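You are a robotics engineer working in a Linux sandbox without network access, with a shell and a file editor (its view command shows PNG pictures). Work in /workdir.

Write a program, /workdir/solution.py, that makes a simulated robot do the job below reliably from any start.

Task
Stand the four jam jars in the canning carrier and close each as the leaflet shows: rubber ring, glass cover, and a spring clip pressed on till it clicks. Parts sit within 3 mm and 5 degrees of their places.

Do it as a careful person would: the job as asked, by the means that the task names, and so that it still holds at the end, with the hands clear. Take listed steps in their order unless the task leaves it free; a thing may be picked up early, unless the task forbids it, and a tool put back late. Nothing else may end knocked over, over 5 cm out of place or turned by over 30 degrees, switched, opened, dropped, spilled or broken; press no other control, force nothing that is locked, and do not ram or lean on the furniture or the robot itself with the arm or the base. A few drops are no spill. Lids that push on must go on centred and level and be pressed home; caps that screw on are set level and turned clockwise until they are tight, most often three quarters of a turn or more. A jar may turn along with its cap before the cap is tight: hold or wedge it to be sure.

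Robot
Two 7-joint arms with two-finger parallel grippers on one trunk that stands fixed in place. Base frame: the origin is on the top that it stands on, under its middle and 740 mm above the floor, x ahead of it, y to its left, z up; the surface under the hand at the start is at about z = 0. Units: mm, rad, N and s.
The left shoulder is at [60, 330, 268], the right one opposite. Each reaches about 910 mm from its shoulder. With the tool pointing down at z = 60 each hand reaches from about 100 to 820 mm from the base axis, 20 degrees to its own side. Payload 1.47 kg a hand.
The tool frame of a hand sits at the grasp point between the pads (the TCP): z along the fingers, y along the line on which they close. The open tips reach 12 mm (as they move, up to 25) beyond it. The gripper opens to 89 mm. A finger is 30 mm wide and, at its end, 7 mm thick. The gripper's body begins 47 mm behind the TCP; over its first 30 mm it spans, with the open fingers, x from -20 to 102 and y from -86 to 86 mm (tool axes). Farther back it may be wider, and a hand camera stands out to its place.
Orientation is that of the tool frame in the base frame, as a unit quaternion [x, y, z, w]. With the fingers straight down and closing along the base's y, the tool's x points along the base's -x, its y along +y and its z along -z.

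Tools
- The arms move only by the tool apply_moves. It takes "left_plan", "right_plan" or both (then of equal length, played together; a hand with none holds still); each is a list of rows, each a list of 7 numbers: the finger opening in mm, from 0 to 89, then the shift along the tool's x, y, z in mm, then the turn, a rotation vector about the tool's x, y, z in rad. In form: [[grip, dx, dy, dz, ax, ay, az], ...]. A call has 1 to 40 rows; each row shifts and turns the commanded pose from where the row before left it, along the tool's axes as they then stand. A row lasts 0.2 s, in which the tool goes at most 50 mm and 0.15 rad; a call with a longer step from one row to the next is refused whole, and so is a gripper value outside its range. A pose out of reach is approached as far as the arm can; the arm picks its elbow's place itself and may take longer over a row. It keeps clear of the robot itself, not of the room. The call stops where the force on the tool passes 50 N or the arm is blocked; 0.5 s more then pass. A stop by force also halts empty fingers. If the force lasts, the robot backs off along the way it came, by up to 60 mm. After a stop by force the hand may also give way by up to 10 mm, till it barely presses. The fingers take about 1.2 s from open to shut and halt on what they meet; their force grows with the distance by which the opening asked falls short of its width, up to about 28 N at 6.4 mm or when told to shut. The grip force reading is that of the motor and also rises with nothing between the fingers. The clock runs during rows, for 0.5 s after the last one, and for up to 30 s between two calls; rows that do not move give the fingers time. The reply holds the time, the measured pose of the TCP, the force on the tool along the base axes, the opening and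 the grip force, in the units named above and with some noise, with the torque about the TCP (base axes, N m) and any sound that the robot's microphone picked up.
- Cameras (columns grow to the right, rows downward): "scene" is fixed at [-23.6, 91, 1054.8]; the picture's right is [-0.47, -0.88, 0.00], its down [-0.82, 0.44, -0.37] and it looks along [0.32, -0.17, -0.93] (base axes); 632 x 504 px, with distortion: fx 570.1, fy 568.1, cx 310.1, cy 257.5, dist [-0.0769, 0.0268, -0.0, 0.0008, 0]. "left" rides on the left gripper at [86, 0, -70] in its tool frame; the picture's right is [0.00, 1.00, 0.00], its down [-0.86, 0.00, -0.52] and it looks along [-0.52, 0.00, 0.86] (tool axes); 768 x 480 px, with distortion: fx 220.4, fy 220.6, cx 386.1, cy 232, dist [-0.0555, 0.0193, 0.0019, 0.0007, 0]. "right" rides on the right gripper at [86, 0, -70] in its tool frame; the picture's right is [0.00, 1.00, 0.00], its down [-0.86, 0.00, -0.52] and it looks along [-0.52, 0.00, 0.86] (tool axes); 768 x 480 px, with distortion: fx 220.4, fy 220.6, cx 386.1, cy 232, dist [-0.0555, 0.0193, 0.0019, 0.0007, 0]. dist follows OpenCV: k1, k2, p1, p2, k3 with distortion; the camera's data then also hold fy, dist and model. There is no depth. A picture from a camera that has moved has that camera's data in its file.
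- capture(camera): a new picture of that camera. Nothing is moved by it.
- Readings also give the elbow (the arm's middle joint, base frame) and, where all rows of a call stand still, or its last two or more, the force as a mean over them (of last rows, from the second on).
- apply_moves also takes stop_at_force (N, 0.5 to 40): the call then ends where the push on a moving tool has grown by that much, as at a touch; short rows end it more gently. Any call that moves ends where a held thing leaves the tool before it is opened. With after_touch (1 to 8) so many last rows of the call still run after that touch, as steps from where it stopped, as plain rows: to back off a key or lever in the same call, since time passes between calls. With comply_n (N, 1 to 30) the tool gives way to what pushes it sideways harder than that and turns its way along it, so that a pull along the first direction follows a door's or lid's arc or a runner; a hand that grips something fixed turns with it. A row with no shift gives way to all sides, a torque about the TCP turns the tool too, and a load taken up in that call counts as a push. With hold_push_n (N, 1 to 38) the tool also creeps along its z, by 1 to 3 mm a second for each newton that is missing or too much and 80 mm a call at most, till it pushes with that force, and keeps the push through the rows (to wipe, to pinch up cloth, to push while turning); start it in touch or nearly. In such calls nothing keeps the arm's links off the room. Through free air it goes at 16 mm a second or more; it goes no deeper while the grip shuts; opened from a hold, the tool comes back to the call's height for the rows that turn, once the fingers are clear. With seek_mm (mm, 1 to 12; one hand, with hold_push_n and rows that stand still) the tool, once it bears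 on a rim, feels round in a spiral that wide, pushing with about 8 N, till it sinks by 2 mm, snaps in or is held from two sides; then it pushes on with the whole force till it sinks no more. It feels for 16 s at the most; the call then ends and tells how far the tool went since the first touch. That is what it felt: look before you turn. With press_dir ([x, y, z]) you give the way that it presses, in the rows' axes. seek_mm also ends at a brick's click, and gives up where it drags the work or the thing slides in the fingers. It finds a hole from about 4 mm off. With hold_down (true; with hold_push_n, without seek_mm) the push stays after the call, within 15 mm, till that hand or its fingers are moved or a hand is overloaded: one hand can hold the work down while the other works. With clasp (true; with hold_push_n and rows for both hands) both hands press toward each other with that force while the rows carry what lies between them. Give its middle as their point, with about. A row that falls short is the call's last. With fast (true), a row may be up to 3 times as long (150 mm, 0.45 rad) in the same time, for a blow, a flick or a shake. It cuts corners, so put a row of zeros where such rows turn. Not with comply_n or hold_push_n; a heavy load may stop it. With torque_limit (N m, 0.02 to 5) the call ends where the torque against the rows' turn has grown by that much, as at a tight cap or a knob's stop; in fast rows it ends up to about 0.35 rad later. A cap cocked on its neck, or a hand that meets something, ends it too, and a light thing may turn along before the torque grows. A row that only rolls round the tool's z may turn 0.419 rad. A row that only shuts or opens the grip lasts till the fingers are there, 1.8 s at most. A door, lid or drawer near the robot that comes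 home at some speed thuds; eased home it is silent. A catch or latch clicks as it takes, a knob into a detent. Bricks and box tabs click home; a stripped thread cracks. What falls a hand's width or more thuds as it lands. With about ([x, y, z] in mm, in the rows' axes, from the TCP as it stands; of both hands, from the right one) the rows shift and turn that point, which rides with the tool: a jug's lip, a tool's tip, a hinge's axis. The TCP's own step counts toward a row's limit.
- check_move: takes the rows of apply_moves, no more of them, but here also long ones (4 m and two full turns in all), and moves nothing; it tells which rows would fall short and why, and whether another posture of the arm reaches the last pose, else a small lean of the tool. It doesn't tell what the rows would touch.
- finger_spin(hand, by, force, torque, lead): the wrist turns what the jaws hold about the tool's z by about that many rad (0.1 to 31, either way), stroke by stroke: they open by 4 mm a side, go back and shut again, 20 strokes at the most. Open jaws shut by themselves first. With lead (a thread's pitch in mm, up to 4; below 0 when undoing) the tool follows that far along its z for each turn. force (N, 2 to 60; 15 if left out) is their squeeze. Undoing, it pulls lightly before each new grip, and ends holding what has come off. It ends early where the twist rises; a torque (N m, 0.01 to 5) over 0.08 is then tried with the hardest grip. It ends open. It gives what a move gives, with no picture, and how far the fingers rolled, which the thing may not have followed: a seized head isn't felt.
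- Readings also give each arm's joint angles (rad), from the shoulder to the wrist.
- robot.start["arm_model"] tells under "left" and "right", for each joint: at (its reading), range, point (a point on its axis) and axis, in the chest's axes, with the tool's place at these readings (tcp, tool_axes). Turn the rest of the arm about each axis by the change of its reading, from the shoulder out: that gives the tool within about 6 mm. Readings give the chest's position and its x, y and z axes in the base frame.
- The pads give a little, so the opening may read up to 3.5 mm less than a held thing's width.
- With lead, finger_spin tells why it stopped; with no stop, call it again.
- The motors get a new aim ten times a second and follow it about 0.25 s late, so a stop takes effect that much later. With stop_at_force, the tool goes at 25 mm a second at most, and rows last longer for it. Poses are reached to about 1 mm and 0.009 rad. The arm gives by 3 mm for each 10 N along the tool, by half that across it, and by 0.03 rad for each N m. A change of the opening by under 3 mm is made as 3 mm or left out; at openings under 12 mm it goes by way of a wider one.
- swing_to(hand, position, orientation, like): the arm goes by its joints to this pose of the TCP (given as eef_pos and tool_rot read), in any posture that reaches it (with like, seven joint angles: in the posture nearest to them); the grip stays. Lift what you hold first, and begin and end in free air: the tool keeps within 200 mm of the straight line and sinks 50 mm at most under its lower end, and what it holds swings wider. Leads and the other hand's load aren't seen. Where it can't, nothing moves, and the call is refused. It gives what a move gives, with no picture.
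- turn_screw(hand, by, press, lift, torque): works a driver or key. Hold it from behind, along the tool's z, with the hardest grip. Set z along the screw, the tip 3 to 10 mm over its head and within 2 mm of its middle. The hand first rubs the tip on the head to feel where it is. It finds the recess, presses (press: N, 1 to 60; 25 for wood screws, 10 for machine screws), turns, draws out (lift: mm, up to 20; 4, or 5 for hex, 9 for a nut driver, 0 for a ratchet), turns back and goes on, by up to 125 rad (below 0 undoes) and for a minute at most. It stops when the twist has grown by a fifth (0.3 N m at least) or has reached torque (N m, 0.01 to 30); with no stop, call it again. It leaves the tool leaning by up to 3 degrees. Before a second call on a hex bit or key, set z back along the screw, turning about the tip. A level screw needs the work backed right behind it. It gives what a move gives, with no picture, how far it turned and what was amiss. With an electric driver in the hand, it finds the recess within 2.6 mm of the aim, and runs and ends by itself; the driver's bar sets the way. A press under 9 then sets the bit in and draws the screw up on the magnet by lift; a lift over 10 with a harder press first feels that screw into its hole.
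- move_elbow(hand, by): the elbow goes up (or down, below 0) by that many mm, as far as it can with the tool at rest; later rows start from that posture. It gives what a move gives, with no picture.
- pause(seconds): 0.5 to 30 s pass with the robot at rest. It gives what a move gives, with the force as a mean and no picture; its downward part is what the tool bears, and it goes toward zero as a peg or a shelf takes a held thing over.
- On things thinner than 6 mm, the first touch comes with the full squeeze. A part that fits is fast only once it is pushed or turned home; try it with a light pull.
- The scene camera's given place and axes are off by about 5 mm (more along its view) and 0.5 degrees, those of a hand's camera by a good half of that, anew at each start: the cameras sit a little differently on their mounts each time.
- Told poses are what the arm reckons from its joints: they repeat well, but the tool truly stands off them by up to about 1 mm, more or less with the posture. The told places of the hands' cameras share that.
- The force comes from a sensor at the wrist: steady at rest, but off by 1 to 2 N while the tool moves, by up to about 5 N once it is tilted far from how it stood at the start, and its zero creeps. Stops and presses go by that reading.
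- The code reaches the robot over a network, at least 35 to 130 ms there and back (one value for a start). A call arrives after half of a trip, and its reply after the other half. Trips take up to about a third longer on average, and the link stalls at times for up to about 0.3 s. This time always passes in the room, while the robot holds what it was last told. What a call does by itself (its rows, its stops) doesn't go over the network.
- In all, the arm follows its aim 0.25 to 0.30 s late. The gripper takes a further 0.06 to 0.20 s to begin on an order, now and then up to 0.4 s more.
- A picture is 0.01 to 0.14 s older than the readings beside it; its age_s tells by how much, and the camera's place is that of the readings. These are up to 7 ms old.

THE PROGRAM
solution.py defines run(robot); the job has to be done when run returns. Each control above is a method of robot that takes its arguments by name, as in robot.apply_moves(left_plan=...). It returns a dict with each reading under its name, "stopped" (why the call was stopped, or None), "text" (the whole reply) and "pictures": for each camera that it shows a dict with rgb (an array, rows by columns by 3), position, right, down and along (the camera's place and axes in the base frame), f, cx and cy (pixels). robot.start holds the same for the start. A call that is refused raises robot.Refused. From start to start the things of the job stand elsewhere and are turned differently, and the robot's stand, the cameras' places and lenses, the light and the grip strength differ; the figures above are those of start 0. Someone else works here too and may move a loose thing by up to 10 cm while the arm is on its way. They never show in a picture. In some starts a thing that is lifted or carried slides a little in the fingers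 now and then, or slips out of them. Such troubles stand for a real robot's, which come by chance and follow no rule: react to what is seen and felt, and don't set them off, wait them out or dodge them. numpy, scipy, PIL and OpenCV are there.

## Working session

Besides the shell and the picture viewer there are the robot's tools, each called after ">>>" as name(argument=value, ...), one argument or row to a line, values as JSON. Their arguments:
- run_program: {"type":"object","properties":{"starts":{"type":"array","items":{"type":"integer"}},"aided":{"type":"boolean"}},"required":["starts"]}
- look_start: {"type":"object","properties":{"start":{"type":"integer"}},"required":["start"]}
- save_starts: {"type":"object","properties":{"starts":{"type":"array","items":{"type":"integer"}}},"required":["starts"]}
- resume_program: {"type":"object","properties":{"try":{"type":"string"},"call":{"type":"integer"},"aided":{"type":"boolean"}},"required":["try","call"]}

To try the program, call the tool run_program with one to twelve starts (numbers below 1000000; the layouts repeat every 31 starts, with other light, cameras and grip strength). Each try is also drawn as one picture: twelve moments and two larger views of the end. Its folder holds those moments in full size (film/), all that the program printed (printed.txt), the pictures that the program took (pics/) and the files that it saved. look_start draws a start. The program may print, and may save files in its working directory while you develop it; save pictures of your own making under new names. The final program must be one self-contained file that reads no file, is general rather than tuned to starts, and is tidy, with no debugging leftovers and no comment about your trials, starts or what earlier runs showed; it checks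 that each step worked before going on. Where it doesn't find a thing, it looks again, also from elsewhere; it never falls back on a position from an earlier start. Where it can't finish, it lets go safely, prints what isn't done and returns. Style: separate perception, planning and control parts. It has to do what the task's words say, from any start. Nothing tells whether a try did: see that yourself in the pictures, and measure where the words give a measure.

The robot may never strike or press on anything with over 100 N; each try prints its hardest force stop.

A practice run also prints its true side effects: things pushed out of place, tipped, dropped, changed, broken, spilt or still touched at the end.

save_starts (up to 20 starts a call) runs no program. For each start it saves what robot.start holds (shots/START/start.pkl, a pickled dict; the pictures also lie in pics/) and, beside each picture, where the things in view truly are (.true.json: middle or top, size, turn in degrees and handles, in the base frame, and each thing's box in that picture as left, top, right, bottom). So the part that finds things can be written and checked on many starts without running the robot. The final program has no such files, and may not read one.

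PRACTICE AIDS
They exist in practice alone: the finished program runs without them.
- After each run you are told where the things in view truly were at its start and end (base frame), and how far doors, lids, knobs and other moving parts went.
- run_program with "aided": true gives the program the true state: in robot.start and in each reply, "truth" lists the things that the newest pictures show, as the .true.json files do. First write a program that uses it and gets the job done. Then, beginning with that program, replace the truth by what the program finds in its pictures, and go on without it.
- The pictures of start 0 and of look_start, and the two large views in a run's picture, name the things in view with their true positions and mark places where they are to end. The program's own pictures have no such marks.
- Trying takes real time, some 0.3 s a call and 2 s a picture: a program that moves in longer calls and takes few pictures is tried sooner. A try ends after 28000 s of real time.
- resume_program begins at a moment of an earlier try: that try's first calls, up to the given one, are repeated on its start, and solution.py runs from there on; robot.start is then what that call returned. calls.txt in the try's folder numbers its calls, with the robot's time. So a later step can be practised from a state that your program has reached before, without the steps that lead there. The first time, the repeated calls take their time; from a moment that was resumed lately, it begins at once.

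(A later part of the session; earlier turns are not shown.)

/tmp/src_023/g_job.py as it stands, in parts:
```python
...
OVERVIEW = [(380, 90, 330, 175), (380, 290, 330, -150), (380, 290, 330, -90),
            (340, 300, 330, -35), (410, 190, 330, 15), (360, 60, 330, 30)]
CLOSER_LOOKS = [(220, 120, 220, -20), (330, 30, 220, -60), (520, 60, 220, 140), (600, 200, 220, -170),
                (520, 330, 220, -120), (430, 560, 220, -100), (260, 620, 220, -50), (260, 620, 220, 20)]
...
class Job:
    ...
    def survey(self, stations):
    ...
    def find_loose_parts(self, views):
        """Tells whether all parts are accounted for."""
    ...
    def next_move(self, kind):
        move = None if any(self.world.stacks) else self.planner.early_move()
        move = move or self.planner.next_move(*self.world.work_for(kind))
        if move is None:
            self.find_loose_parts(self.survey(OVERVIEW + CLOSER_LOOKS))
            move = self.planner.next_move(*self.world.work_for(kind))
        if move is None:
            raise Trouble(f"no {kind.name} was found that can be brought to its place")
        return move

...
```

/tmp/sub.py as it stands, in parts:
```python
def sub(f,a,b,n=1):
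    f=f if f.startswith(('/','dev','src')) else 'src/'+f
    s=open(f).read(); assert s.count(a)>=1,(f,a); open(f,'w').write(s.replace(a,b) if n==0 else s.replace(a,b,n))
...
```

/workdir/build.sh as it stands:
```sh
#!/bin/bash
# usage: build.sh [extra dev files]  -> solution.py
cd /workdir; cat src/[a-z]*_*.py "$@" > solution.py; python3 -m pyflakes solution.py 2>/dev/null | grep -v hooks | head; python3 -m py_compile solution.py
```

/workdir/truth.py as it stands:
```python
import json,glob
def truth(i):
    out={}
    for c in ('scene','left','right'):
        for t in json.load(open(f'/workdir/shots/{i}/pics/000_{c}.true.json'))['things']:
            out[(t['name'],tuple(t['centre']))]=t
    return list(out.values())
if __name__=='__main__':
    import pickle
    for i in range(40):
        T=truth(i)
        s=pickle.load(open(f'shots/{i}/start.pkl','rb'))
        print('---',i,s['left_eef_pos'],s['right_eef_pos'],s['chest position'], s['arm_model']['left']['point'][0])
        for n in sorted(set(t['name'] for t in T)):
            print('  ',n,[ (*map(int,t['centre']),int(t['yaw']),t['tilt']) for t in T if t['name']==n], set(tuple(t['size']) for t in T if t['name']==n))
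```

```bash
cd /workdir && cat src/e_planning.py
```

```text
# ======================================================================================
# Planning
# ======================================================================================

TRANSIT_MARGIN = 15
NO_BALLS = np.zeros((0, 4))


class World:
    """What is known to stand on the bench, and how far a ball is from it."""

    def __init__(self):
        self.room = None
        self.carrier = None
        self.rack = []
        self.loose = []
        self.stacks = [[] for _ in POCKETS]
        self.on_bench = []  # spots that are known to lie on the bench
        self.tab_turn = 90

    def missing(self, kind):
        """How many places in the carrier still lack a part of this kind."""
        return sum(len(stack) <= STEPS.index(kind) for stack in self.stacks)

    def unseen(self, kind):
        """How many parts of this kind are neither in the carrier nor known to lie on the bench."""
        return self.missing(kind) - sum(part.kind.name == kind.name for part in self.loose)

    def remoteness(self, spots):
        """How far spots lie outside the part of the bench on which things have been seen."""
        sides = ConvexHull(self.on_bench).equations
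        return np.maximum(0, (spots @ sides[:, :2].T + sides[:, 2]).max(-1))

    def after(self, step):
        """The world as it will be when the steps up to this one are done, without the loose parts."""
        later = copy.copy(self)
        later.loose, later.stacks = [], [[] for _ in POCKETS]
        for kind, stack in itertools.product(STEPS[:STEPS.index(step) + 1], later.stacks):
            stack.append(later.seat(stack, kind))
        return later

    def seat(self, stack, kind):
        """The place of a part: clips run from handle to handle, and all tabs point to one side of that."""
        pocket = self.carrier.pose @ shift(*POCKETS[[own is stack for own in self.stacks].index(True)])
        spot = (stack[-1].pose if stack else pocket)[:2, 3]
        return Thing(kind, shift(*spot, kind.seat) @ spin(heading(pocket) + self.tab_turn), stack=stack)

    def open_places(self, kind):
        return [self.seat(stack, kind) for stack in self.stacks if len(stack) == STEPS.index(kind)]

    def work_for(self, kind):
        """The parts of this kind that are to be moved next, and the places that they may go to."""
        parts = [part for part in self.loose if part.kind.name == kind.name]
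        for part in parts:
            if part.stack is not None:
                return [part], [self.seat(part.stack, kind)]
        seats = self.open_places(kind)
        # A ring whose tab points at the next jar goes on before that jar's own ring is in the fingers' way.
        inward = [seat for seat in seats if apart(seat.pose @ shift(-42), self.carrier.pose) < 60]
        return parts, inward if kind is RING and inward else seats

    def load(self):
        """Balls that wrap what stands in the carrier."""
        return np.vstack([NO_BALLS] + [placed_balls(part.pose, part.kind.bulk) for part in sum(self.stacks, [])])

    def move_carrier(self, pose):
        for part in sum(self.stacks, []):
            part.pose = pose @ inv(self.carrier.pose) @ part.pose
        self.carrier.pose = pose

    def things(self):
        return [self.carrier] * (self.carrier is not None) + self.rack + self.loose + sum(self.stacks, [])

    def posts(self, without=()):
        posts = [np.zeros((0, 4))]
        for thing in self.things():
            if thing not in without:
                own = np.array(thing.kind.posts, float)
                placed = carry(thing.pose, own[:, [0, 1, 3]])
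                posts.append(np.c_[placed[:, :2], own[:, 2], placed[:, 2]])
        return np.vstack(posts)

    def gaps(self, balls, without=()):
        """For each set of balls, its least distance from the things and the room."""
        gaps = np.full(balls.shape[:2], np.inf) if self.room is None else self.room.gaps(balls) - 5
        low = balls[..., 2] - balls[..., 3] < 150
        posts, near = self.posts(without), balls[low]
        if len(posts) and len(near):
            beside = np.hypot(near[:, :1] - posts[:, 0], near[:, 1:2] - posts[:, 1]) - posts[:, 2]
            above = near[:, 2:3] - posts[:, 3]
            distance = np.where((beside > 0) & (above > 0), np.hypot(beside, above), np.maximum(beside, above))
            gaps[low] = np.minimum(gaps[low], distance.min(1) - near[:, 3])
        return gaps.min(1)


def load_balls(kind, hold):
    """The balls of a held part, if any, in the tool's frame."""
    return NO_BALLS if kind is None else placed_balls(inv(hold), kind.bulk)


@dataclass
class Visit:
    """The hand stops over a thing or a place and goes straight down to it."""
    target: Thing
    pose: np.ndarray  # the part's pose, turned as the hand needs it
    hover: np.ndarray
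    posture: np.ndarray
    cost: float


@dataclass
class Move:
    hand: str
    grip: Grip
    pick: Visit
    place: Visit
    cost: float


def cheapest(options):
    return min((option for option in options if option is not None), key=lambda option: option.cost, default=None)


def shortest_path(nodes, is_free):
    """The numbers of the nodes on the shortest way from the first to the second, or None."""
    queue, done = [(0.0, 0.0, [0])], set()
    while queue:
        _, length, path = heapq.heappop(queue)
        if path[-1] in done or (len(path) > 1 and not is_free(*path[-2:])):
            continue
        if path[-1] == 1:
            return path
        done.add(path[-1])
        lengths = length + 0.3 + np.linalg.norm(nodes - nodes[path[-1]], axis=1)
        for node in set(range(len(nodes))) - done:
            heapq.heappush(queue, (lengths[node] + np.linalg.norm(nodes[node] - nodes[1]), lengths[node], path + [node]))
    return None


class Planner:
    """Chooses hands, grips and ways. One arm works at a time while the other is parked."""

    def __init__(self, start, world):
        self.world = world
        self.chains = {hand: Chain(start, hand) for hand in HANDS}
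        self.keep_out = np.vstack([chain.keep_out() for chain in self.chains.values()])
        self.shunned = []
        self.working = None
        self.parking, self.resting = {}, {}
        for hand, chain in self.chains.items():
            # Turned inward, a parked arm takes its shoulder's motor out of the other hand's way.
            inward = -55 * np.sign(chain.shoulder[1])
            pose = shift(*chain.shoulder[:2], 590) @ spin(inward) @ shift(220) @ spin(-inward) @ DOWNWARD
            self.parking[hand] = pose, chain.solve(pose[None])[0][0]
            self.rest(hand, np.array(start[f"{hand}_joint angles"]))
            world.on_bench.append(chain.shoulder[:2])
        world.room = Fence(np.vstack(list(self.resting.values())))

    def rest(self, hand, posture):
        """Notes how an arm stands while the other one works."""
        chain = self.chains[hand]
        tool, points, axes = chain.forward(posture[None])
        self.resting[hand] = np.vstack([chain.link_balls(points, axes)[0], chain.column_balls(),
                                        placed_balls(tool[0], hand_balls(80))])

    def robot_balls(self, hand, posture, tool, opening):
        """The balls of the whole robot while this hand works."""
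        chain = self.chains[hand]
        return np.vstack([chain.link_balls(*chain.forward(posture[None])[1:])[0], chain.column_balls(),
                          placed_balls(tool, hand_balls(opening)), self.resting[other(hand)], POLE])

    def leeway(self, hand, postures, opening):
        """For each posture, how much nearer to the columns the arm would let itself come; it reckons with a slim hand."""
        chain = self.chains[hand]
        tool, points, axes = chain.forward(postures)
        return np.minimum(ball_gaps(placed_balls(tool, hand_balls(opening) * [1, 1, 1, 0.6]), self.keep_out),
                          ball_gaps(chain.link_balls(points, axes)[:, 7:], chain.column_balls()) - 17)

    def gaps(self, hand, postures, opening, load=NO_BALLS, without=(), on_bench=False):
        """For each posture, the least distance of arm, hand and load from anything else."""
        chain, balls = self.chains[hand], np.vstack([hand_balls(opening), load])
        tool, points, axes = chain.forward(postures)
        own, links = placed_balls(tool, balls), chain.link_balls(points, axes)
        body = np.concatenate([own, links], 1)
        over_bench = own[..., 2] - own[..., 3] + np.where(on_bench & (balls[:, 3] < 10), TRANSIT_MARGIN, 0)
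        return np.min([self.world.gaps(body, without), over_bench.min(1), self.leeway(hand, postures, opening),
                       ball_gaps(body, np.vstack([POLE, self.resting[other(hand)]])) - 5,
                       ball_gaps(own, chain.column_balls()), ball_gaps(own, links[:, :4])], 0)

    def shun(self, hand, pose):
        """Rules out a pose that has not worked out, and those near it."""
        self.shunned.append((hand, pose))

    def effort(self, hand, poses, postures, gaps, opening):
        effort = (np.abs(postures) @ [0, 0, 1.5, 0, 0.5, 0, 0.3] + 4 * np.maximum(0, 1 - postures[:, 3])
                  + 3 * np.maximum(0, np.abs(postures[:, 6]) - 2.6)
                  + np.maximum(0, 25 - gaps) / 8 + np.maximum(0, 4 - gaps)
                  + np.maximum(0, 28 - self.leeway(hand, postures, opening)) / 3)
        for pose in (pose for shunning, pose in self.shunned if shunning == hand):
            unlike = np.abs(poses - pose)
            effort[(unlike[:, :3, :3].max((1, 2)) < 0.2) & (unlike[:, :3, 3].max(1) < 25)] = np.inf
        return effort

    def viewpoint(self, hand, poses, opening):
        """One of the poses that the hand can go to, the earlier the better, and its posture; or None."""
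        postures, good = self.chains[hand].solve(poses)
        gaps = self.gaps(hand, postures, opening)
        effort = np.where(good & (gaps > TRANSIT_MARGIN), self.effort(hand, poses, postures, gaps, opening), np.inf)
        best = (effort + np.arange(len(poses))).argmin()
        return (poses[best], postures[best]) if np.isfinite(effort[best]) else None

    def vantages(self, hand, spot, height, turn):
        """Poses for a look at a spot from near by; the turn counts from the way that the arm points."""
        shoulder = self.chains[hand].shoulder[:2]
        distance, bearing = np.linalg.norm(spot - shoulder), np.degrees(np.arctan2(*(spot - shoulder)[::-1]))
        return np.array([shift(*shoulder, height) @ spin(bearing) @ shift(out) @ spin(turn + more) @ shift(-45) @ DOWNWARD
                         for more in (0, -0.3 * turn) for out in
                         np.clip(distance, 330, 640) - np.sign(distance - 400) * np.array([0, 50, 100, 150])])

    def hand_for(self, spot):
        """The hand that can best have a look at a spot."""
        return min(HANDS, key=lambda hand: abs(np.linalg.norm(spot - self.chains[hand].shoulder[:2]) - 430)
                   + 100 * (hand != self.working))

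    def is_free(self, part):
        """Whether a loose part could really stand where one seems to be."""
        ball = np.array([[[*part.middle, part.pose[2, 3] + 8, 1]]])
        body = np.vstack([POLE] + [chain.column_balls() for chain in self.chains.values()])
        reach = min(np.linalg.norm(part.middle - chain.shoulder[:2]) for chain in self.chains.values())
        return reach < 860 and self.world.gaps(ball)[0] > 3 and ball_gaps(ball, body)[0] > 20

    def visits(self, hand, targets, grip, hold):
        """For each target, the best way for this hand to get there with this grip, or None."""
        visits = [None] * len(targets)
        for index, target in enumerate(targets):
            kind, chain = target.kind, self.chains[hand]
            poses = np.array([target.pose @ spin(turn) for turn in kind.turns])
            contacts = poses @ hold
            hovers = shift(z=kind.hover) @ contacts
            wrists = contacts[:, :3, 3] - WRIST_BEHIND * contacts[:, :3, 2]
            near = ((np.linalg.norm(wrists - chain.shoulder, axis=1) < 730)
                    & (carry(contacts, grip.corners)[..., 2].min(1) > -0.5))
            if not near.any():
                continue
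            low, good = chain.solve(contacts)
            good &= near
            if not good.any():
                continue
            poses, hovers, low = poses[good], hovers[good], low[good]
            high, good = chain.solve(hovers, low)
            without = [target] + [part for part in self.world.things() if part.stack is not None
                                  and apart(part.pose, target.pose) < 20]
            low_gaps = np.min([self.gaps(hand, postures, opening, without=without, on_bench=True) for postures, opening
                               in ((low, grip.width), (low, grip.opening), ((low + high) / 2, grip.opening))], 0)
            high_gaps = self.gaps(hand, high, grip.opening, load_balls(kind, hold), without)
            good &= (low_gaps > -1) & (high_gaps > 3) & (np.abs(high - low).max(1) < 1.2)
            effort = np.where(good, self.effort(hand, hovers, high, np.minimum(low_gaps, high_gaps), grip.opening), np.inf)
            best = effort.argmin()
            if np.isfinite(effort[best]):
                visits[index] = Visit(target, poses[best], hovers[best], high[best], effort[best] + target.cost)
        return visits

    def moves(self, things, places, righting=False):
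        """For each thing, the best move that takes it to one of the places, or None."""
        best = [None] * len(things)
        if not things or not places:
            return best
        for grip in (RIGHTING_GRIPS if righting else GRIPS)[things[0].kind]:
            for hand in HANDS if grip.final or places[0].stack is None else ():
                wanted = [index for index, move in enumerate(best) if move is None or move.cost > grip.cost + 2]
                picks = self.visits(hand, [things[index] for index in wanted], grip, grip.hold)
                if not any(picks):
                    continue
                place = cheapest(self.visits(hand, places, grip, grip.let_go @ grip.hold))
                for index, pick in zip(wanted, picks):
                    if pick and place:
                        cost = grip.cost + pick.cost + place.cost + (hand != self.working)
                        best[index] = cheapest([best[index], Move(hand, grip, pick, place, cost)])
        return best

    def free_spots(self, count=12):
        """Bare places on the bench, spread over the part that the arms reach best."""
        spots = np.array([(x, y) for x in range(160, 680, 15) for y in range(-660, 661, 15)], float)
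        balls = np.c_[spots, np.zeros((len(spots), 2))][:, None]
        room = np.minimum(self.world.gaps(balls), 100 - 3 * self.world.remoteness(spots))
        reach = [np.abs(np.hypot(*(spots - chain.shoulder[:2]).T) - 450) for chain in self.chains.values()]
        merit = np.where(room > 55, room - 0.25 * np.min(reach, 0) - 0.05 * np.max(reach, 0), -np.inf)
        chosen = []
        while len(chosen) < count and np.isfinite(merit.max()):
            chosen.append(spots[merit.argmax()])
            merit[np.hypot(*(spots - chosen[-1]).T) < 90] = -np.inf
        return chosen

    def bench_places(self, kind):
        turns = (0,) if kind.turns == ANY_TURN else range(0, 360 // len(kind.turns), 30)
        return [Thing(kind, shift(*spot) @ spin(turn)) for spot in self.free_spots() for turn in turns]

    def stopovers(self, kind, places, righting=False):
        """Places on the bench from which a part could be taken on to one of the given places."""
        stops = self.bench_places(kind)
        onward = self.moves(stops, places, righting)
        return [replace(stop, cost=move.cost) for stop, move in zip(stops, onward) if move]

    def way_back(self, move):
        """Where to put down the part of a move that cannot be finished: where it was, unless that was in the carrier."""
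        part = move.pick.target
        places = [] if part.stack is None else self.bench_places(part.kind)
        return cheapest(self.visits(move.hand, places, move.grip, move.grip.hold)) or replace(move.pick, pose=part.pose)

    def next_move(self, things, places):
        """The next move that brings one of the things to one of the places, or nearer to it."""
        def those(kind):
            return [thing for thing in things if thing.kind is kind]

        kind, righting = places[0].kind, False
        move = cheapest(self.moves(those(kind), places))
        while things and not move:
            places = self.stopovers(kind, places, righting)
            move = (cheapest(self.moves(those(kind), places))
                    or cheapest(self.moves(those(RIGHTED_FROM.get(kind)), places, righting=True)))
            things = [thing for thing in things if thing.kind is not kind]
            kind, righting = RIGHTED_FROM.get(kind), True
        return move

    def early_move(self):
        """A move that takes a part out into the open before the filled carrier stands in the hands' way; or None."""
        for step, part in itertools.product(STEPS[1:], self.world.loose):
            if part.kind.name == step.name:
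                later = copy.copy(self)
                later.world = self.world.after(step)
                if not any(later.visits(hand, [part], grip, grip.hold)[0] for grip in GRIPS[part.kind] for hand in HANDS):
                    move = cheapest(self.moves([part], self.bench_places(part.kind)))
                    if move:
                        return move
        return None

    def choose_tab_turn(self):
        """Either side of the carrier will do for the tabs; takes the one that the hands reach best."""
        def effort(turn):
            self.world.tab_turn = turn
            seats = [self.world.seat(stack, RING) for stack in self.world.stacks]
            moves = [cheapest(self.moves(rings, [seat])) for seat in seats]
            visits = [cheapest(self.visits(hand, [seat], grip, grip.hold)[0] for hand in HANDS for grip in GRIPS[RING]
                               if grip.final)
                      for seat in seats]
            return sum(move.cost if move else 25 + visit.cost if visit else 200 for move, visit in zip(moves, visits))

        rings = [thing for thing in self.world.loose if thing.kind is RING]
        self.world.tab_turn = min((90, 270), key=effort)

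    def vias(self, hand, start, goal, upright):
        """Two lots of postures that a way may lead through: over its ends, and scattered along it."""
        chain = self.chains[hand]
        ends = chain.forward(np.array([start, goal]))[0]
        outward = ends[:, :2, 3] - chain.shoulder[:2]
        inward = outward * (380 / np.linalg.norm(outward, axis=1, keepdims=True) - 1)
        over = [(shift(*(share * way), rise) @ pose, posture) for pose, posture, way in zip(ends, (start, goal), inward)
                for share in (0, 0.5, 1) for rise in (0, 35, 80, 150, 250) if share or rise]
        yield chain.solve(*map(np.array, zip(*over)))
        seeds, dice = np.linspace(start, goal, 60), np.random.default_rng(0)
        poses = chain.forward(seeds)[0]
        poses[:, :2, 3] += dice.normal(0, 70, (len(seeds), 2))
        poses[:, 2, 3] = ends[:, 2, 3].min() + dice.uniform(0, 220, len(seeds))
        if upright is not None:
            poses[:, :3, :3] = Rotation.from_rotvec(np.cross(poses[:, :3, :3] @ upright, (0, 0, 1))).as_matrix() @ poses[:, :3, :3]
        yield chain.solve(poses, seeds)

    def route(self, hand, start, goal, opening, kind=None, hold=None):
        """Postures from the start to the goal between which the arm can swing freely, or None. A jar stays upright."""
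        chain, nodes = self.chains[hand], np.array([start, goal])
        gaps = functools.partial(self.gaps, hand, opening=opening, load=load_balls(kind, hold))
        upright = hold[2, :3] if kind is JAR else None
        ends, end_gaps = chain.forward(nodes)[0], gaps(nodes)

        @functools.cache
        def is_free(first, second):
            a, b = nodes[first], nodes[second]
            postures = np.linspace(a, b, int(np.max(np.abs(b - a) / [.04, .04, .05, .05, .06, .06, .15])) + 3)
            tool = chain.forward(postures)[0]
            from_ends = np.linalg.norm(tool[:, None, :3, 3] - ends[:, :3, 3], axis=2)
            needed = np.minimum(TRANSIT_MARGIN, (end_gaps - 1 + 0.1 * from_ends).min(1))
            return ((upright is None or (tool[:, 2, :3] @ upright > 0.93).all())
                    and all((gaps(postures[part]) >= needed[part]).all() for part in (slice(2, None, 6), slice(None))))

        for postures, good in self.vias(hand, start, goal, upright):
            nodes = np.vstack([nodes, postures[good & (gaps(postures) > TRANSIT_MARGIN)]])
            path = shortest_path(nodes * [1, 1, 1, 1, 0.5, 0.5, 0.3], is_free)
            if path:
                return nodes[path]
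        return None

    def can_carry(self, move):
        """Whether there is a way from the one end of a move to the other; if not, both are shunned."""
        pick, place, grip = move.pick, move.place, move.grip
        if self.route(move.hand, pick.posture, place.posture, grip.width, pick.target.kind, grip.hold) is not None:
            return True
        self.shun(move.hand, pick.hover)
        self.shun(move.hand, place.hover)
        return False
```

```bash
cd /workdir && cat src/f_control.py src/d5_things.py
```

```text
# ======================================================================================
# Control
# ======================================================================================

NUDGES = [(0, 0), (-1.4, 0), (1.4, 0), (-0.7, 1.2), (-0.7, -1.2), (0.7, 1.2), (0.7, -1.2), (-2.8, 0), (2.8, 0)]
SIDEWAYS_GIVE = 0.15  # of the arm, in mm for each N


class Trouble(Exception):
    """A step did not go as planned; it may be tried again after a fresh look."""


class Replan(Trouble):
    """A move cannot be made as planned, but nothing on the bench has gone astray."""


class Arm:
    """The motions and readings of one arm."""

    def __init__(self, robot, hand, planner):
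        self.robot, self.hand, self.planner, self.chain = robot, hand, planner, planner.chains[hand]
        self.reading = robot.start
        self.aim, self.opening = self.pose, min(self.width, 88.0)  # what arm and fingers were last told
        self.station = self.pose  # where the last swing was to go
        self.kind = self.hold = self.span = None  # what the hand holds, how, and how wide that is
        self.clicked = False  # whether a click has been heard since the part was taken
        self.camera = HandCamera(robot.start["pictures"][hand], self.pose)

    def _read(self, name):
        return np.array(self.reading[f"{self.hand}_{name}"], float)

    @property
    def pose(self):
        return rigid(self._read("eef_pos"), Rotation.from_quat(self._read("tool_rot")))

    @property
    def posture(self):
        return self._read("joint angles")

    @property
    def width(self):
        return float(self._read("grip_width"))

    @property
    def force(self):
        return self._read("contact_force")

    def _take(self, reading):
        """Takes in the reply to a move, and tells whether the move was stopped."""
        self.reading, stop = reading, reading["stopped"] or ""
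        self.clicked |= any(sound in str(reading.get("heard")) for sound in ("snap", "click"))
        if stop:
            self.aim = self.pose
        if self.kind and ("left the tool" in stop or self.width < self.span - 6.5):
            name, self.kind, self.hold = self.kind.name, None, None
            raise Trouble(f"a {name} slipped out of the fingers")
        return bool(stop)

    def _play(self, rows, **options):
        return any(self._take(self.robot.apply_moves(**{f"{self.hand}_plan": rows[first:first + 40]}, **options))
                   for first in range(0, len(rows), 40))

    def glide(self, goal, step=25.0, touch=None):
        """Goes straight to the goal, or until the push grows by touch; tells whether it was stopped."""
        way = inv(self.aim) @ goal
        turn = Rotation.from_matrix(way[:3, :3]).as_rotvec()
        count = int(max(np.linalg.norm(way[:3, 3]) / step, np.linalg.norm(turn) / 0.1)) + 1
        rows = [[self.opening, *Rotation.from_rotvec(-turn * row / count).apply(way[:3, 3] / count).tolist(),
                 *(turn / count).tolist()] for row in range(count)]
        self.aim = goal
        return self._play(rows, **({"stop_at_force": touch} if touch else {}))

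    def feel_down(self, goal):
        """Goes down to the goal; tells whether it met something, as it has if it stops twice at the same height."""
        last = np.inf
        while self.glide(goal, 5, touch=4):
            if self.pose[2, 3] > last - 1:
                return True
            last = self.pose[2, 3]
        return False

    def descend(self, goal):
        """Goes down to a goal that should be in free air."""
        if self.feel_down(goal) and self.pose[2, 3] > goal[2, 3] + 2.5:
            raise Trouble("the hand met something on its way down")
        if np.linalg.norm(self.pose[:3, 3] - goal[:3, 3]) > 4.5:
            self.aim = self.pose
            self.planner.shun(self.hand, self.station)
            raise Replan("the arm fell short of its goal")

    def set_down(self, goal, beyond):
        """Lowers a part bit by bit until it stands, or to a little beyond the goal; gives how far over the goal it is."""
        rest, load, height = self.force[2], 0, self.aim[2, 3] - goal[2, 3]
        while load < 2.5 and self.pose[2, 3] > goal[2, 3] - beyond and height > -beyond - 4:
            height -= 1.5 if load < 0.8 else 0.7
            if self.glide(shift(z=height) @ goal):
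                raise Trouble("the hand met something on its way down")
            load = self.force[2] - rest
        return self.pose[2, 3] - goal[2, 3]

    def put_down_here(self):
        """As a last resort, lowers what is held on to whatever lies under it."""
        with contextlib.suppress(Trouble):
            if self.kind:
                self.feel_down(shift(z=-self.aim[2, 3]) @ self.aim)

    def feel_home(self, goal):
        """Puts the held part on its place, and tries a little to each side until it is home; tells whether it is."""
        kind = self.kind
        for x, y in NUDGES:
            nudged = shift(*goal[:3, 0] * [x, x, 0] + goal[:3, 1] * [y, y, 0]) @ goal
            self.glide(shift(z=kind.rim + 3) @ nudged)
            if self.set_down(nudged, beyond=0 if kind is RING else 3) < kind.home and (kind is not CLIP or self.press()):
                return True
            self.glide(shift(z=kind.rim + 3) @ nudged)
        return False

    def press(self):
        """Pushes straight down, bit by bit, as hard as it may; then eases off, and tells whether a click was heard."""
        start, spot, rest = self.aim, self.pose[:2, 3], self.force - (0, 0, 2.5)
        depth, push, aside = 0, np.zeros(3), np.zeros(2)
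        while not self.clicked and depth < 36 and push[2] < 46:
            step = 2 if push[2] < 40 else 0.7
            aside *= (depth + 2 + step) / (depth + 2)
            depth += step
            if self.glide(shift(*aside, -depth) @ start):
                break
            # Under load the arm bends away sideways, the more the harder it pushes; the aim makes up for that.
            push = self.force - rest
            aside += 0.8 * (spot - self.pose[:2, 3] + SIDEWAYS_GIVE * push[:2])
        self.glide(shift(z=self.pose[2, 3] - start[2, 3]) @ start, step=3)
        self.settle()
        return self.clicked

    def rise(self, height):
        self.glide(shift(z=height) @ self.aim, step=15)

    def settle(self):
        self._play([[self.opening, 0, 0, 0, 0, 0, 0]] * 2)

    def fingers(self, opening):
        self.opening = float(opening)
        self.settle()

    def grasp(self, kind, grip, hold):
        """Shuts the fingers; tells whether they hold something as wide as the part."""
        self.fingers(max(0, grip.width - 12))
        if abs(self.width - grip.width) < 3.5:
            self.kind, self.hold, self.span, self.clicked = kind, hold, self.width, False
        return self.kind is not None

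    def release(self, opening, rise):
        self.kind = self.hold = None
        self.fingers(opening)
        self.rise(rise)

    def _swing(self, pose, posture, splits=2):
        """One swing; one that the arm turns down is tried in halves."""
        try:
            reading = self.robot.swing_to(hand=self.hand, position=pose[:3, 3].tolist(), like=posture.tolist(),
                                          orientation=Rotation.from_matrix(pose[:3, :3]).as_quat().tolist())
        except self.robot.Refused as refusal:
            if not splits:
                raise Replan(f"the arm refused a swing ({refusal})") from refusal
            halfway = (self.posture + posture) / 2
            self._swing(self.chain.forward(halfway[None])[0][0], halfway, splits - 1)
            self._swing(pose, posture, splits - 1)
        else:
            self.aim = pose
            if self._take(reading):
                raise Trouble("the arm was stopped in a swing")

    def travel(self, pose, posture):
        """Swings to a pose along a free way."""
        self.station = pose
        route = self.planner.route(self.hand, self.posture, posture, self.width, self.kind, self.hold)
        try:
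            if route is None:
                raise Replan("there is no free way for the arm")
            stations = np.vstack([np.linspace(a, b, int(np.abs(b - a)[:4].max() / 1.1) + 2)[1:]
                                  for a, b in zip(route, route[1:])])
            for tool, station in zip([*self.chain.forward(stations)[0][:-1], pose], stations):
                self._swing(tool, station)
        except Trouble:
            self.planner.shun(self.hand, pose)
            raise
        self.settle()

    def look_from(self, poses):
        """The view from one of the poses, or None if the hand can get to none of them."""
        viewpoint = self.planner.viewpoint(self.hand, poses, self.width)
        if viewpoint is None:
            return None
        try:
            self.travel(*viewpoint)
        except Trouble:
            return None
        return self.look()

    def look_around(self, spot, height, turns):
        """Views of a spot from near by."""
        views = (self.look_from(self.planner.vantages(self.hand, spot, height, turn)) for turn in turns)
        return [view for view in views if view]

    def look(self):
        picture = self.robot.capture(camera=self.hand)["pictures"][self.hand]
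        return View(picture, self.camera, self.planner.robot_balls(self.hand, self.posture, self.pose, self.width))



# ---- putting the two together: things, found and measured

BENCH = (-110, -920), (920, 920)  # the corners of what the arms can reach
LEAST_FIT = {CARRIER: 0.08, JAR: 0.27, RING: 0.3, COVER: 0.16, UPTURNED_COVER: 0.16,
             CLIP: 0.15, LYING_CLIP: 0.11, UPTURNED_CLIP: 0.15}
# What tells a part in its place from what lies under it: spots on it, a colour, a percentile and its least value.
SIGNS = {
    JAR: (np.vstack([circle(6, 70, 8), circle(13, 70, 16)]), (1, -2, 1), 75, 0.33),
    RING: (circle(24.3, 2, 24), ORANGE, 50, 0.3),
    COVER: (np.vstack([circle(6, 12, 8), circle(13, 12, 16)]), GREEN, 75, 0.18),
    CLIP: (np.array([(x, y, 27.3 if abs(y) > 9 else 37) for x in (-3, 0, 3) for y in (-18, -15, -3, 0, 3, 15, 18)]),
           (1, -2, 1), 25, 0.03),
}


def outline_at(kind, pose):
    return (SEATED_OUTLINES if pose[2, 3] > kind.seat - 1 > 0 else OUTLINES)[kind]


def measure(views, kind, guess, reach=12, turn=20):
    """The pose of a part that stands near the guess, or None."""
    pose, score = fit(views, outline_at(kind, guess), guess, (reach, reach, 0, 0, 0, turn * (kind.turns != ANY_TURN)))
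    return pose if score > LEAST_FIT[kind] else None


def fit_astray(views, kind, guess):
    """The pose and fit of a part that may also lie on something or lean; only a clearly better fit is a sign of that."""
    outline, turn = outline_at(kind, guess), 20 * (kind.turns != ANY_TURN)
    best, best_score = fit(views, outline, guess, (15, 15, 0, 0, 0, turn))
    raised, _ = fit(views, outline, shift(z=3) @ best, (10, 10, 14, 0, 0, turn / 2))
    for tip in (0, 18):
        pose, score = fit(views, outline, raised, (3, 3, 3, tip, tip, turn / 4))
        if score > 1.15 * best_score and pose[2, 3] > -1.5:
            best, best_score = pose, score
    return best, best_score


def identify(views, part):
    """The kind and the pose of what lies about where a part was seen, whichever way up it is; or None."""
    guesses = [(part.kind, part.pose)]
    if part.stack is None:
        chart = Chart(views, part.middle - 70, part.middle + 70)
        guesses += [(kind, turn_to_tab(views, pose) if kind is RING else pose) for kind, base, mark in MARKS
                    if kind.name == part.kind.name for pose, _ in chart.find(mark, 1, base)]
    kind, pose, score = max(((kind, *fit_astray(views, kind, guess)) for kind, guess in guesses), key=lambda fit: fit[2])
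    return (kind, pose) if score > LEAST_FIT[kind] else None


def nearest_views(views, pose, count=3):
    seeing = [view for view in views if view.sees(pose[None, :3, 3] + (0, 0, 10))[0]]
    return sorted(seeing, key=lambda view: np.linalg.norm(view.pose[:3, 3] - pose[:3, 3]))[:count]


def turn_to_tab(views, pose):
    """The pose of a ring, spun so that its tab points to -x."""
    turns = np.arange(0, 360, 3)
    tab = np.array([(x, y, 2) for x in (-30, -32, -34) for y in (-3, 0, 3)], float)
    spots = carry(np.array([pose @ spin(turn) for turn in turns]), tab)
    redness = sum((lookup(view.log, view.project(spots)) @ np.float32(RING_MARK.colour)).mean(1) for view in views)
    return pose @ spin(turns[np.argmax(redness)])


def find_parts(chart, name, is_plausible, remoteness):
    """Yields what looks like loose parts of one name, the likeliest first, and whether each is beyond doubt."""
    found = [(contrast / mark.least, Thing(kind, pose), mark) for kind, base, mark in MARKS if kind.name == name
             for pose, contrast in chart.find(mark, 20, base)]
    doubtful = []
    for contrast, part, mark in sorted(found, key=lambda item: -item[0]):
        views = nearest_views(chart.views, part.pose)
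        if views and is_plausible(part):
            guess = turn_to_tab(views, part.pose) if part.kind is RING else part.pose
            turn = 20 * (part.kind.turns != ANY_TURN)
            part.pose, score = fit(views, OUTLINES[part.kind], guess, (12, 12, 0, 0, 0, turn))
            if score > mark.sure:
                yield part, True
            else:
                doubtful.append((contrast * min(1.5, score / LEAST_FIT[part.kind]) / (400 + remoteness(part)), part))
    yield from ((part, False) for _, part in sorted(doubtful, key=lambda item: -item[0]) if is_plausible(part))


def find_in_place(views, place):
    """The pose of a part that is at a place in the carrier or near it, or None."""
    guess = turn_to_tab(views, place.pose) if place.kind is RING else place.pose
    pose = measure(views, place.kind, guess)
    if pose is None:
        return None
    spots, colour, percentile, least = SIGNS[place.kind]
    spots = carry(pose, spots)
    colours = [lookup(view.log, view.project(spots))[view.sees(spots)] - view.camera.bench_colour for view in views]
    return pose if np.percentile(np.vstack(colours + [np.zeros(3)]) @ colour, percentile) > least else None


def is_upturned(view, cover):
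    """Whether a cover on the bench shows its recess, whose far wall looks browner than its rim and its floor."""
    x, y, _ = carry(inv(cover), view.pose[None, :3, 3])[0]
    facing = cover @ spin(np.degrees(np.arctan2(y, x)))

    def blueness(radius, z):
        return lookup(view.log, view.project(carry(facing, circle(radius, z)[28:45]))) @ np.float32([-1, 0, 1])

    wall = np.min([blueness(21.3, z) for z in (9, 10, 11)], 0)
    return np.median(np.minimum(blueness(22.5, 12), blueness(12, 8)) - wall) > 0.055


def spot_carrier(views):
    """Where the carrier roughly stands, or None."""
    found = Chart(views, *BENCH).find(CARRIER_MARK, 1)
    return found[0][0] if found else None


def locate_carrier(views, guess):
    """The pose of the carrier within a finger's width of the guess, however it is turned, or None."""
    options = [fit(views, OUTLINES[CARRIER], holes @ spin(turn), (2, 2, 0, 0, 0, 2))
               for holes in (search_carrier(view, guess, 22, range(-30, 30)) for view in views) for turn in (0, 60, -60)]
    pose, score = max(options, key=lambda option: option[1], default=(None, 0))
    return pose if score > LEAST_FIT[CARRIER] else None


def measure_in_hand(view, kind, guess):
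    """The pose of a held part, or None. Only a clearly better fit is taken as a sign that it slid or tipped."""
    closing = np.abs(view.tool[:3, 1] @ guess[:3, :3]) > 0.7
    best, best_score = fit([view], OUTLINES[kind], guess, (2, 2, 2, 0, 0, 0))
    for slide, tip in ((10, 0), (7, 15)):
        pose, score = fit([view], OUTLINES[kind], guess, np.r_[np.where(closing, 2, slide), tip * closing])
        if score > 1.2 * best_score:
            best, best_score = pose, score
    return best if best_score > LEAST_FIT[kind] else None
```

```bash
cd /workdir && python3 - <<'EOF'
exec(open('dev/sub.py').read())
sub('src/g_job.py', """        if move is None:
            self.find_loose_parts(self.survey(OVERVIEW + CLOSER_LOOKS))
""", """        if move is None:
            self.planner.shunned.clear()
            self.find_loose_parts(self.survey(OVERVIEW + CLOSER_LOOKS))
""")
EOF
./build.sh && python3 dev/lint.py; cat dev/hooks.py; cat dev/live.py; cat ov; cat lg; cat /tmp/sp1.txt /tmp/sp2.txt | cut -c1-200
```

```text
unused run

# ---- development hooks ----
import os, pickle, time, sys, json, builtins, traceback
_log=open('log.txt','w'); _t0=time.time(); _REC=[]; TRUTH={}
def log(*a):
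    _log.write(' '.join(str(np.round(x,2).tolist()) if isinstance(x,(np.ndarray,float,np.floating)) else str(x) for x in a)+'\n'); _log.flush()
class Spy:
    "records the calls and keeps the truth"
    def __init__(s,r): s.r=r; s.start=r.start; s.Refused=r.Refused; s.n=0; s.state=r.start; s.tag=''; s.truth=r.start.get('truth')
    def __getattr__(s,name):
        f=getattr(s.r,name)
        def g(**k):
            s.n+=1
            try: L=f(**k)
            except s.Refused as e: log(s.n,name,'REFUSED',e,k); raise
            if name=='capture':
                s.truth=L.get('truth'); _REC.append(dict(n=s.n,cam=k['camera'],tag=s.tag,truth=s.truth,state={a:b for a,b in s.state.items() if a not in('pictures','arm_model','truth','text')}))
                pickle.dump(_REC,open('rec.pkl','wb')); log(s.n,'capture',k['camera'],s.tag)
            elif 't' in L:
                s.state=L; h=k.get('hand') or ('left' if 'left_plan' in k else 'right')
                x=''
                if name=='swing_to': x=f"dq {np.abs(np.array(L[h+'_joint angles'])-k['like']).max():.2f} q {L[h+'_joint angles']}"
                log(s.n,name[:5],h[0],L[h+'_eef_pos'],'F',L[h+'_contact_force'],'w',L[h+'_grip_width'],L[h+'_gripper_force'],'t',L['t'],round(time.time()-_t0),x,('STOP '+L['stopped'][:120]) if L['stopped'] else '',L.get('heard',''))
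            return L
        return g
def from_truth(t):
    x,y,z=t['centre']; n=t['name']; a=t['yaw']; z0=t['foot_top_z'][0]
    if 'carrier' in n: return Thing(CARRIER,shift(x,y)@spin(a))
    if 'jar' in n: return Thing(JAR,shift(x,y,z0))
    if 'cover' in n: return Thing(COVER,shift(x,y,z0))
    if 'sealing' in n: return Thing(RING,shift(x,y,z0)@spin(a+90)@shift(4))
    if 'clip' in n: return Thing(LYING_CLIP,shift(x,y,0)@spin(a+90)@shift(18.5))
class HullRoom:
    def __init__(s,things,m=200):
        pts=np.array([t.pose[:2,3] for t in things]+[(60,330),(60,-330),(-200,330),(-200,-330)],np.float32)
        from scipy.spatial import ConvexHull
        s.m=m; s.eq=ConvexHull(pts).equations; s.rings=np.array([t.pose[:2,3] for t in things if t.kind is RING])
    def gaps(s,b): return s.m-(b[...,:2]@s.eq[:,:2].T+s.eq[:,2]).max(-1)-b[...,3]
    def bare_around(s,p): return np.minimum(40-(p@s.eq[:,:2].T+s.eq[:,2]).max(-1), np.abs(p[:,None]-s.rings).max(-1).min(1)-42)
def start_number(): return int(os.getcwd().split('start')[-1])
def shots_truth(i):
    out={}
    for c in ('scene','left','right'):
        for t in json.load(open(f'/workdir/shots/{i%31}/pics/000_{c}.true.json'))['things']: out[(t['name'],tuple(t['centre']))]=t
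    return list(out.values())
def note(*a): pass
def lean(pose): return np.degrees(np.arccos(np.clip(pose[..., 2, 2], -1, 1)))
_run=run; SPY=None; _NOTES=[]; _KN=('JAR','RING','COVER','CLIP','LYING_CLIP','CARRIER','UPTURNED_COVER','UPTURNED_CLIP'); _QUIET=[0]
def _near(kind,pose):
    T=[t for t in SPY.truth or [] if {'ring':'sealing'}.get(kind.name,kind.name) in t['name']]
    return min(T,key=lambda t:np.linalg.norm(np.array(t['centre'])-_centre(kind,pose)),default=None)
def _centre(kind,pose): return carry(pose,[{JAR:(0,0,37.5),RING:(-4,0,1.5),COVER:(0,0,6),UPTURNED_COVER:(0,0,6),LYING_CLIP:(-18.5,0,7),CLIP:(0,0,18.5),UPTURNED_CLIP:(0,0,18.5),CARRIER:(0,0,32.5)}[kind]])[0]
_fit=fit
def fit(views,outline,guess,leeway):
    pose,score=_fit(views,outline,guess,leeway)
    ks=[k for k in OUTLINES if OUTLINES[k] is outline or SEATED_OUTLINES[k] is outline]
    if ks and not _QUIET[0] and views:
        kind=ks[0]; what='see ' if not leeway[2] else 'tip ' if any(leeway[3:5]) else 'wide' if leeway[2]>3 else 'hand'; d=inv(guess)@pose; t=_near(kind,pose)
        e='' if t is None else 'err %s'%np.round(_centre(kind,pose)-t['centre'],1).tolist()+(' yaw %.0f'%wrap(heading(pose)-t['yaw'],90) if kind.turns!=ANY_TURN else '')+(' tilt %s'%t['tilt'] if t['tilt'] else '')
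        log('   ',what,kind.name,'s',score,'d',d[:3,3].round(1),Rotation.from_matrix(d[:3,:3]).as_rotvec(degrees=True).round(1)[1:],e)
        _NOTES.append(dict(what=what,kind=[k for k in _KN if globals()[k] is kind][0],seated=outline is not OUTLINES[kind],rec=len(_REC)-1,guess=guess,pose=pose,score=score,nv=len(views),leeway=leeway,truth=t)); pickle.dump(_NOTES,open('notes.pkl','wb'))
    return pose,score
def _wrap(cls,name):
    def deco(f):
        old=getattr(cls,name); setattr(cls,name,lambda *a,**k:f(old,*a,**k))
    return deco
@_wrap(Job,'find_loose_parts')
def _(old,job,views):
    _QUIET[0]=1; r=old(job,views); _QUIET[0]=0; w=job.world
    log('STOCK',r,[(t.kind.name+'S'*(t.kind is CLIP)+'U'*(t.kind is UPTURNED_CLIP),*t.middle.round().astype(int).tolist(),int(t.pose[2,3]),round(heading(t.pose))) for t in w.loose],'carrier',w.carrier.pose[:2,3],heading(w.carrier.pose),'leaflet',getattr(w.room,'foot',np.eye(4))[:2,3])
    pickle.dump({h:x.camera.correction for h,x in job.arms.items()},open('cal.pkl','wb')); SPY.tag='work'; return r
@_wrap(Job,'next_move')
def _(old,job,*a):
    t=time.process_time(); m=old(job,*a)
    log('MOVE',m.hand,m.pick.target.kind.name+'U'*(m.pick.target.kind in(UPTURNED_CLIP,UPTURNED_COVER)),m.pick.pose[:3,3].round(),'->','seat' if m.place.target.stack is not None else 'spot',m.place.pose[:3,3].round(),'tilt',round(180-lean(m.grip.hold)),'w',m.grip.width,'cost',m.cost,'cpu',time.process_time()-t)
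    return m
@_wrap(Planner,'next_move')
def _(old,p,*a):
    m=old(p,*a)
    if not m: log('NOMOVE',[(t.kind.name,t.middle.round().tolist()) for t in a[0]])
    return m
@_wrap(Job,'examine')
def _(old,job,arm,part,*a):
    k=lambda:[n for n in _KN if globals()[n] is part.kind][0]; was=k(),part.middle.round(); q=_QUIET[0]; _QUIET[0]=0; r=old(job,arm,part,*a); _QUIET[0]=q
    log('EXAM',*was,'->',*((k(),part.middle.round(),'z',part.pose[2,3],'lean',lean(part.pose)) if r else ['nothing'])); return r
@_wrap(Trouble,'__init__')
def _(old,e,*a): old(e,*a); log('TROUBLE',*a or ['moved'])
@_wrap(Job,'inspect')
def _(old,job,arm,place):
    n=len(place.stack); want=place.pose; old(job,arm,place); r=True
    if len(place.stack)>n: p=place.stack[-1].pose; log('PLACED',place.kind.name,(inv(want)@p)[:2,3],wrap(heading(p)-heading(want)))
    else: log('ASKEW' if r else 'ABSENT',place.kind.name)
    return r
@_wrap(Arm,'glide')
def _(old,a,goal,*b,**k):
    r=old(a,goal,*b,**k)
    if not r: log('      aim',(a.pose[:3,3]-goal[:3,3]).round(1),np.degrees(np.linalg.norm(Rotation.from_matrix((inv(goal)@a.pose)[:3,:3]).as_rotvec())))
    return r
@_wrap(Arm,'set_down')
def _(old,a,*b,**k):
    r=old(a,*b,**k); log('HIGH',a.kind.name,r); return r
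@_wrap(Arm,'press')
def _(old,a):
    n=len(SPY.forces); r=old(a); log('PRESS',a.clicked,'max',max(SPY.forces[n:])); return r
@_wrap(Arm,'_take')
def _(old,a,r):
    SPY.forces.append(r[a.hand+'_contact_force'][2]); return old(a,r)
def run(robot):
    global SPY
    SPY=Spy(robot); SPY.tag='survey'; SPY.forces=[]; pickle.dump({k:v for k,v in robot.start.items() if k!='pictures'},open('start.pkl','wb'))
    try: _run(SPY)
    except Exception: log(traceback.format_exc()); print(traceback.format_exc()[-600:])
    log('END cpu',time.process_time())
#!/usr/bin/env python3
"ov pattern : one line a run"
import sys,glob,re
for f in sorted(glob.glob('/workdir/runs/'+sys.argv[1]+'/log.txt'),key=lambda f:(f.split('_start')[0],int(f.split('start')[1].split('/')[0]))):
    out=[]; t=''
    for n,l in enumerate(open(f),1):
        w=l.split()
        if not w: continue
        m=re.search(r' t ([0-9.]+) ([0-9]+)',l); t=m.groups() if m else t
        if w[0]=='MOVE':
            tilt=w[w.index('tilt')+1]; out.append('| '+w[2][:2]+'U'*(w[2][-1]=='U')+w[1][0].upper()+(tilt if tilt!='0' else '')+('>' if 'spot' in w else ''))
        elif w[0]=='HIGH' and float(w[2])>{'clip':8}.get(w[1],1): out.append('h%.1f'%float(w[2]))
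        elif w[0]=='PRESS': out.append(('P' if w[1]=='True' else 'NOCLICK')+'%.0f'%float(w[3]))
        elif w[0]=='PLACED':
            x,y,a=map(float,re.findall(r'-?[0-9.]+',l)); d=(x*x+y*y)**.5
            out.append('ok'+('%.1f'%d if d>1.4 else '')+('a%.0f'%a if abs(a)>2 else ''))
        elif w[0] in('TROUBLE','NOMOVE','ASKEW','ABSENT','Traceback') or 'REFUSED' in w: out.append('<%d %s>'%(n,' '.join(w[w[0]=='TROUBLE':])[:44]))
        elif w[0]=='STOCK' and w[1]=='False': out.append('<%d short>'%n)
        elif w[0]=='EXAM': out.append('<%d ex %s>'%(n,''.join(w[1:w.index('->')+2]).replace('.0','').lower()))
        elif w[0]=='END': out.append('END')
    print(f.split('/')[3],t,' '.join(out).replace(' ok |','').replace('| ',''))
#!/bin/bash
# lg run from to : compact log
sed -n "$2,$3p" /workdir/runs/$1/log.txt | sed -E 's/ q \[.*\]//; s/ t [0-9.]+ [0-9]+//; s/, /,/g; s/  +/ /g; s/apply/a/; s/capture (left|right) (work|survey)/cap/; s/STOP stopped in row ([0-9]+).*/STOP\1/; s/-0\.0([],])/0\1/g; s/\.0([], ])/\1/g; s/ w ([0-9.]+) [0-9.]+/ w\1/' | awk '/^ aim/{printf " %s", $0; next} {printf "\n%s", $0} END{print ""}' | cut -c1-${4:-130}
22 riR32w10(lee12) clR> clR15>(lee18) 66
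23 jaL(lee13) jaL30(lee18) riL20w10(lee16) coL15(lee19) clL> clR> 88
8 jaL30(lee15) clL55>(lee12) clR> clR> clR> 100
30 x x x x x riL8w10(lee6) riL30>w6c25 clL> 66
11 clR30>(lee7) clR> clR15>(lee10) 60
0 clL> clR> clR> clL>w3 111
12 riR8w10(lee12) coR(lee15) clR> clR30>w10 67
13 riR20w10(lee13) clL> clR> clR> 113
14 clR30>(lee8) 39
15 coL15(lee11) clR> 55
17 jaR(lee17) riR20w10(lee10) riR20w10(lee16) clR> clR> clR55>(lee19) clR> clR30>w10 143
26 riL20w10(lee6) clL> clL> clL> 90
```

```bash
cd /workdir && pkill -f simplan.py; ./build.sh dev/hooks.py dev/live.py && python3 -c "import ast;ast.parse(open('solution.py').read())" && rm -rf /tmp/src_024 && cp -r src /tmp/src_024 && df -h /workdir | tail -1
```

```text
/dev/vda        252G  5.3G   76G   7% /
```

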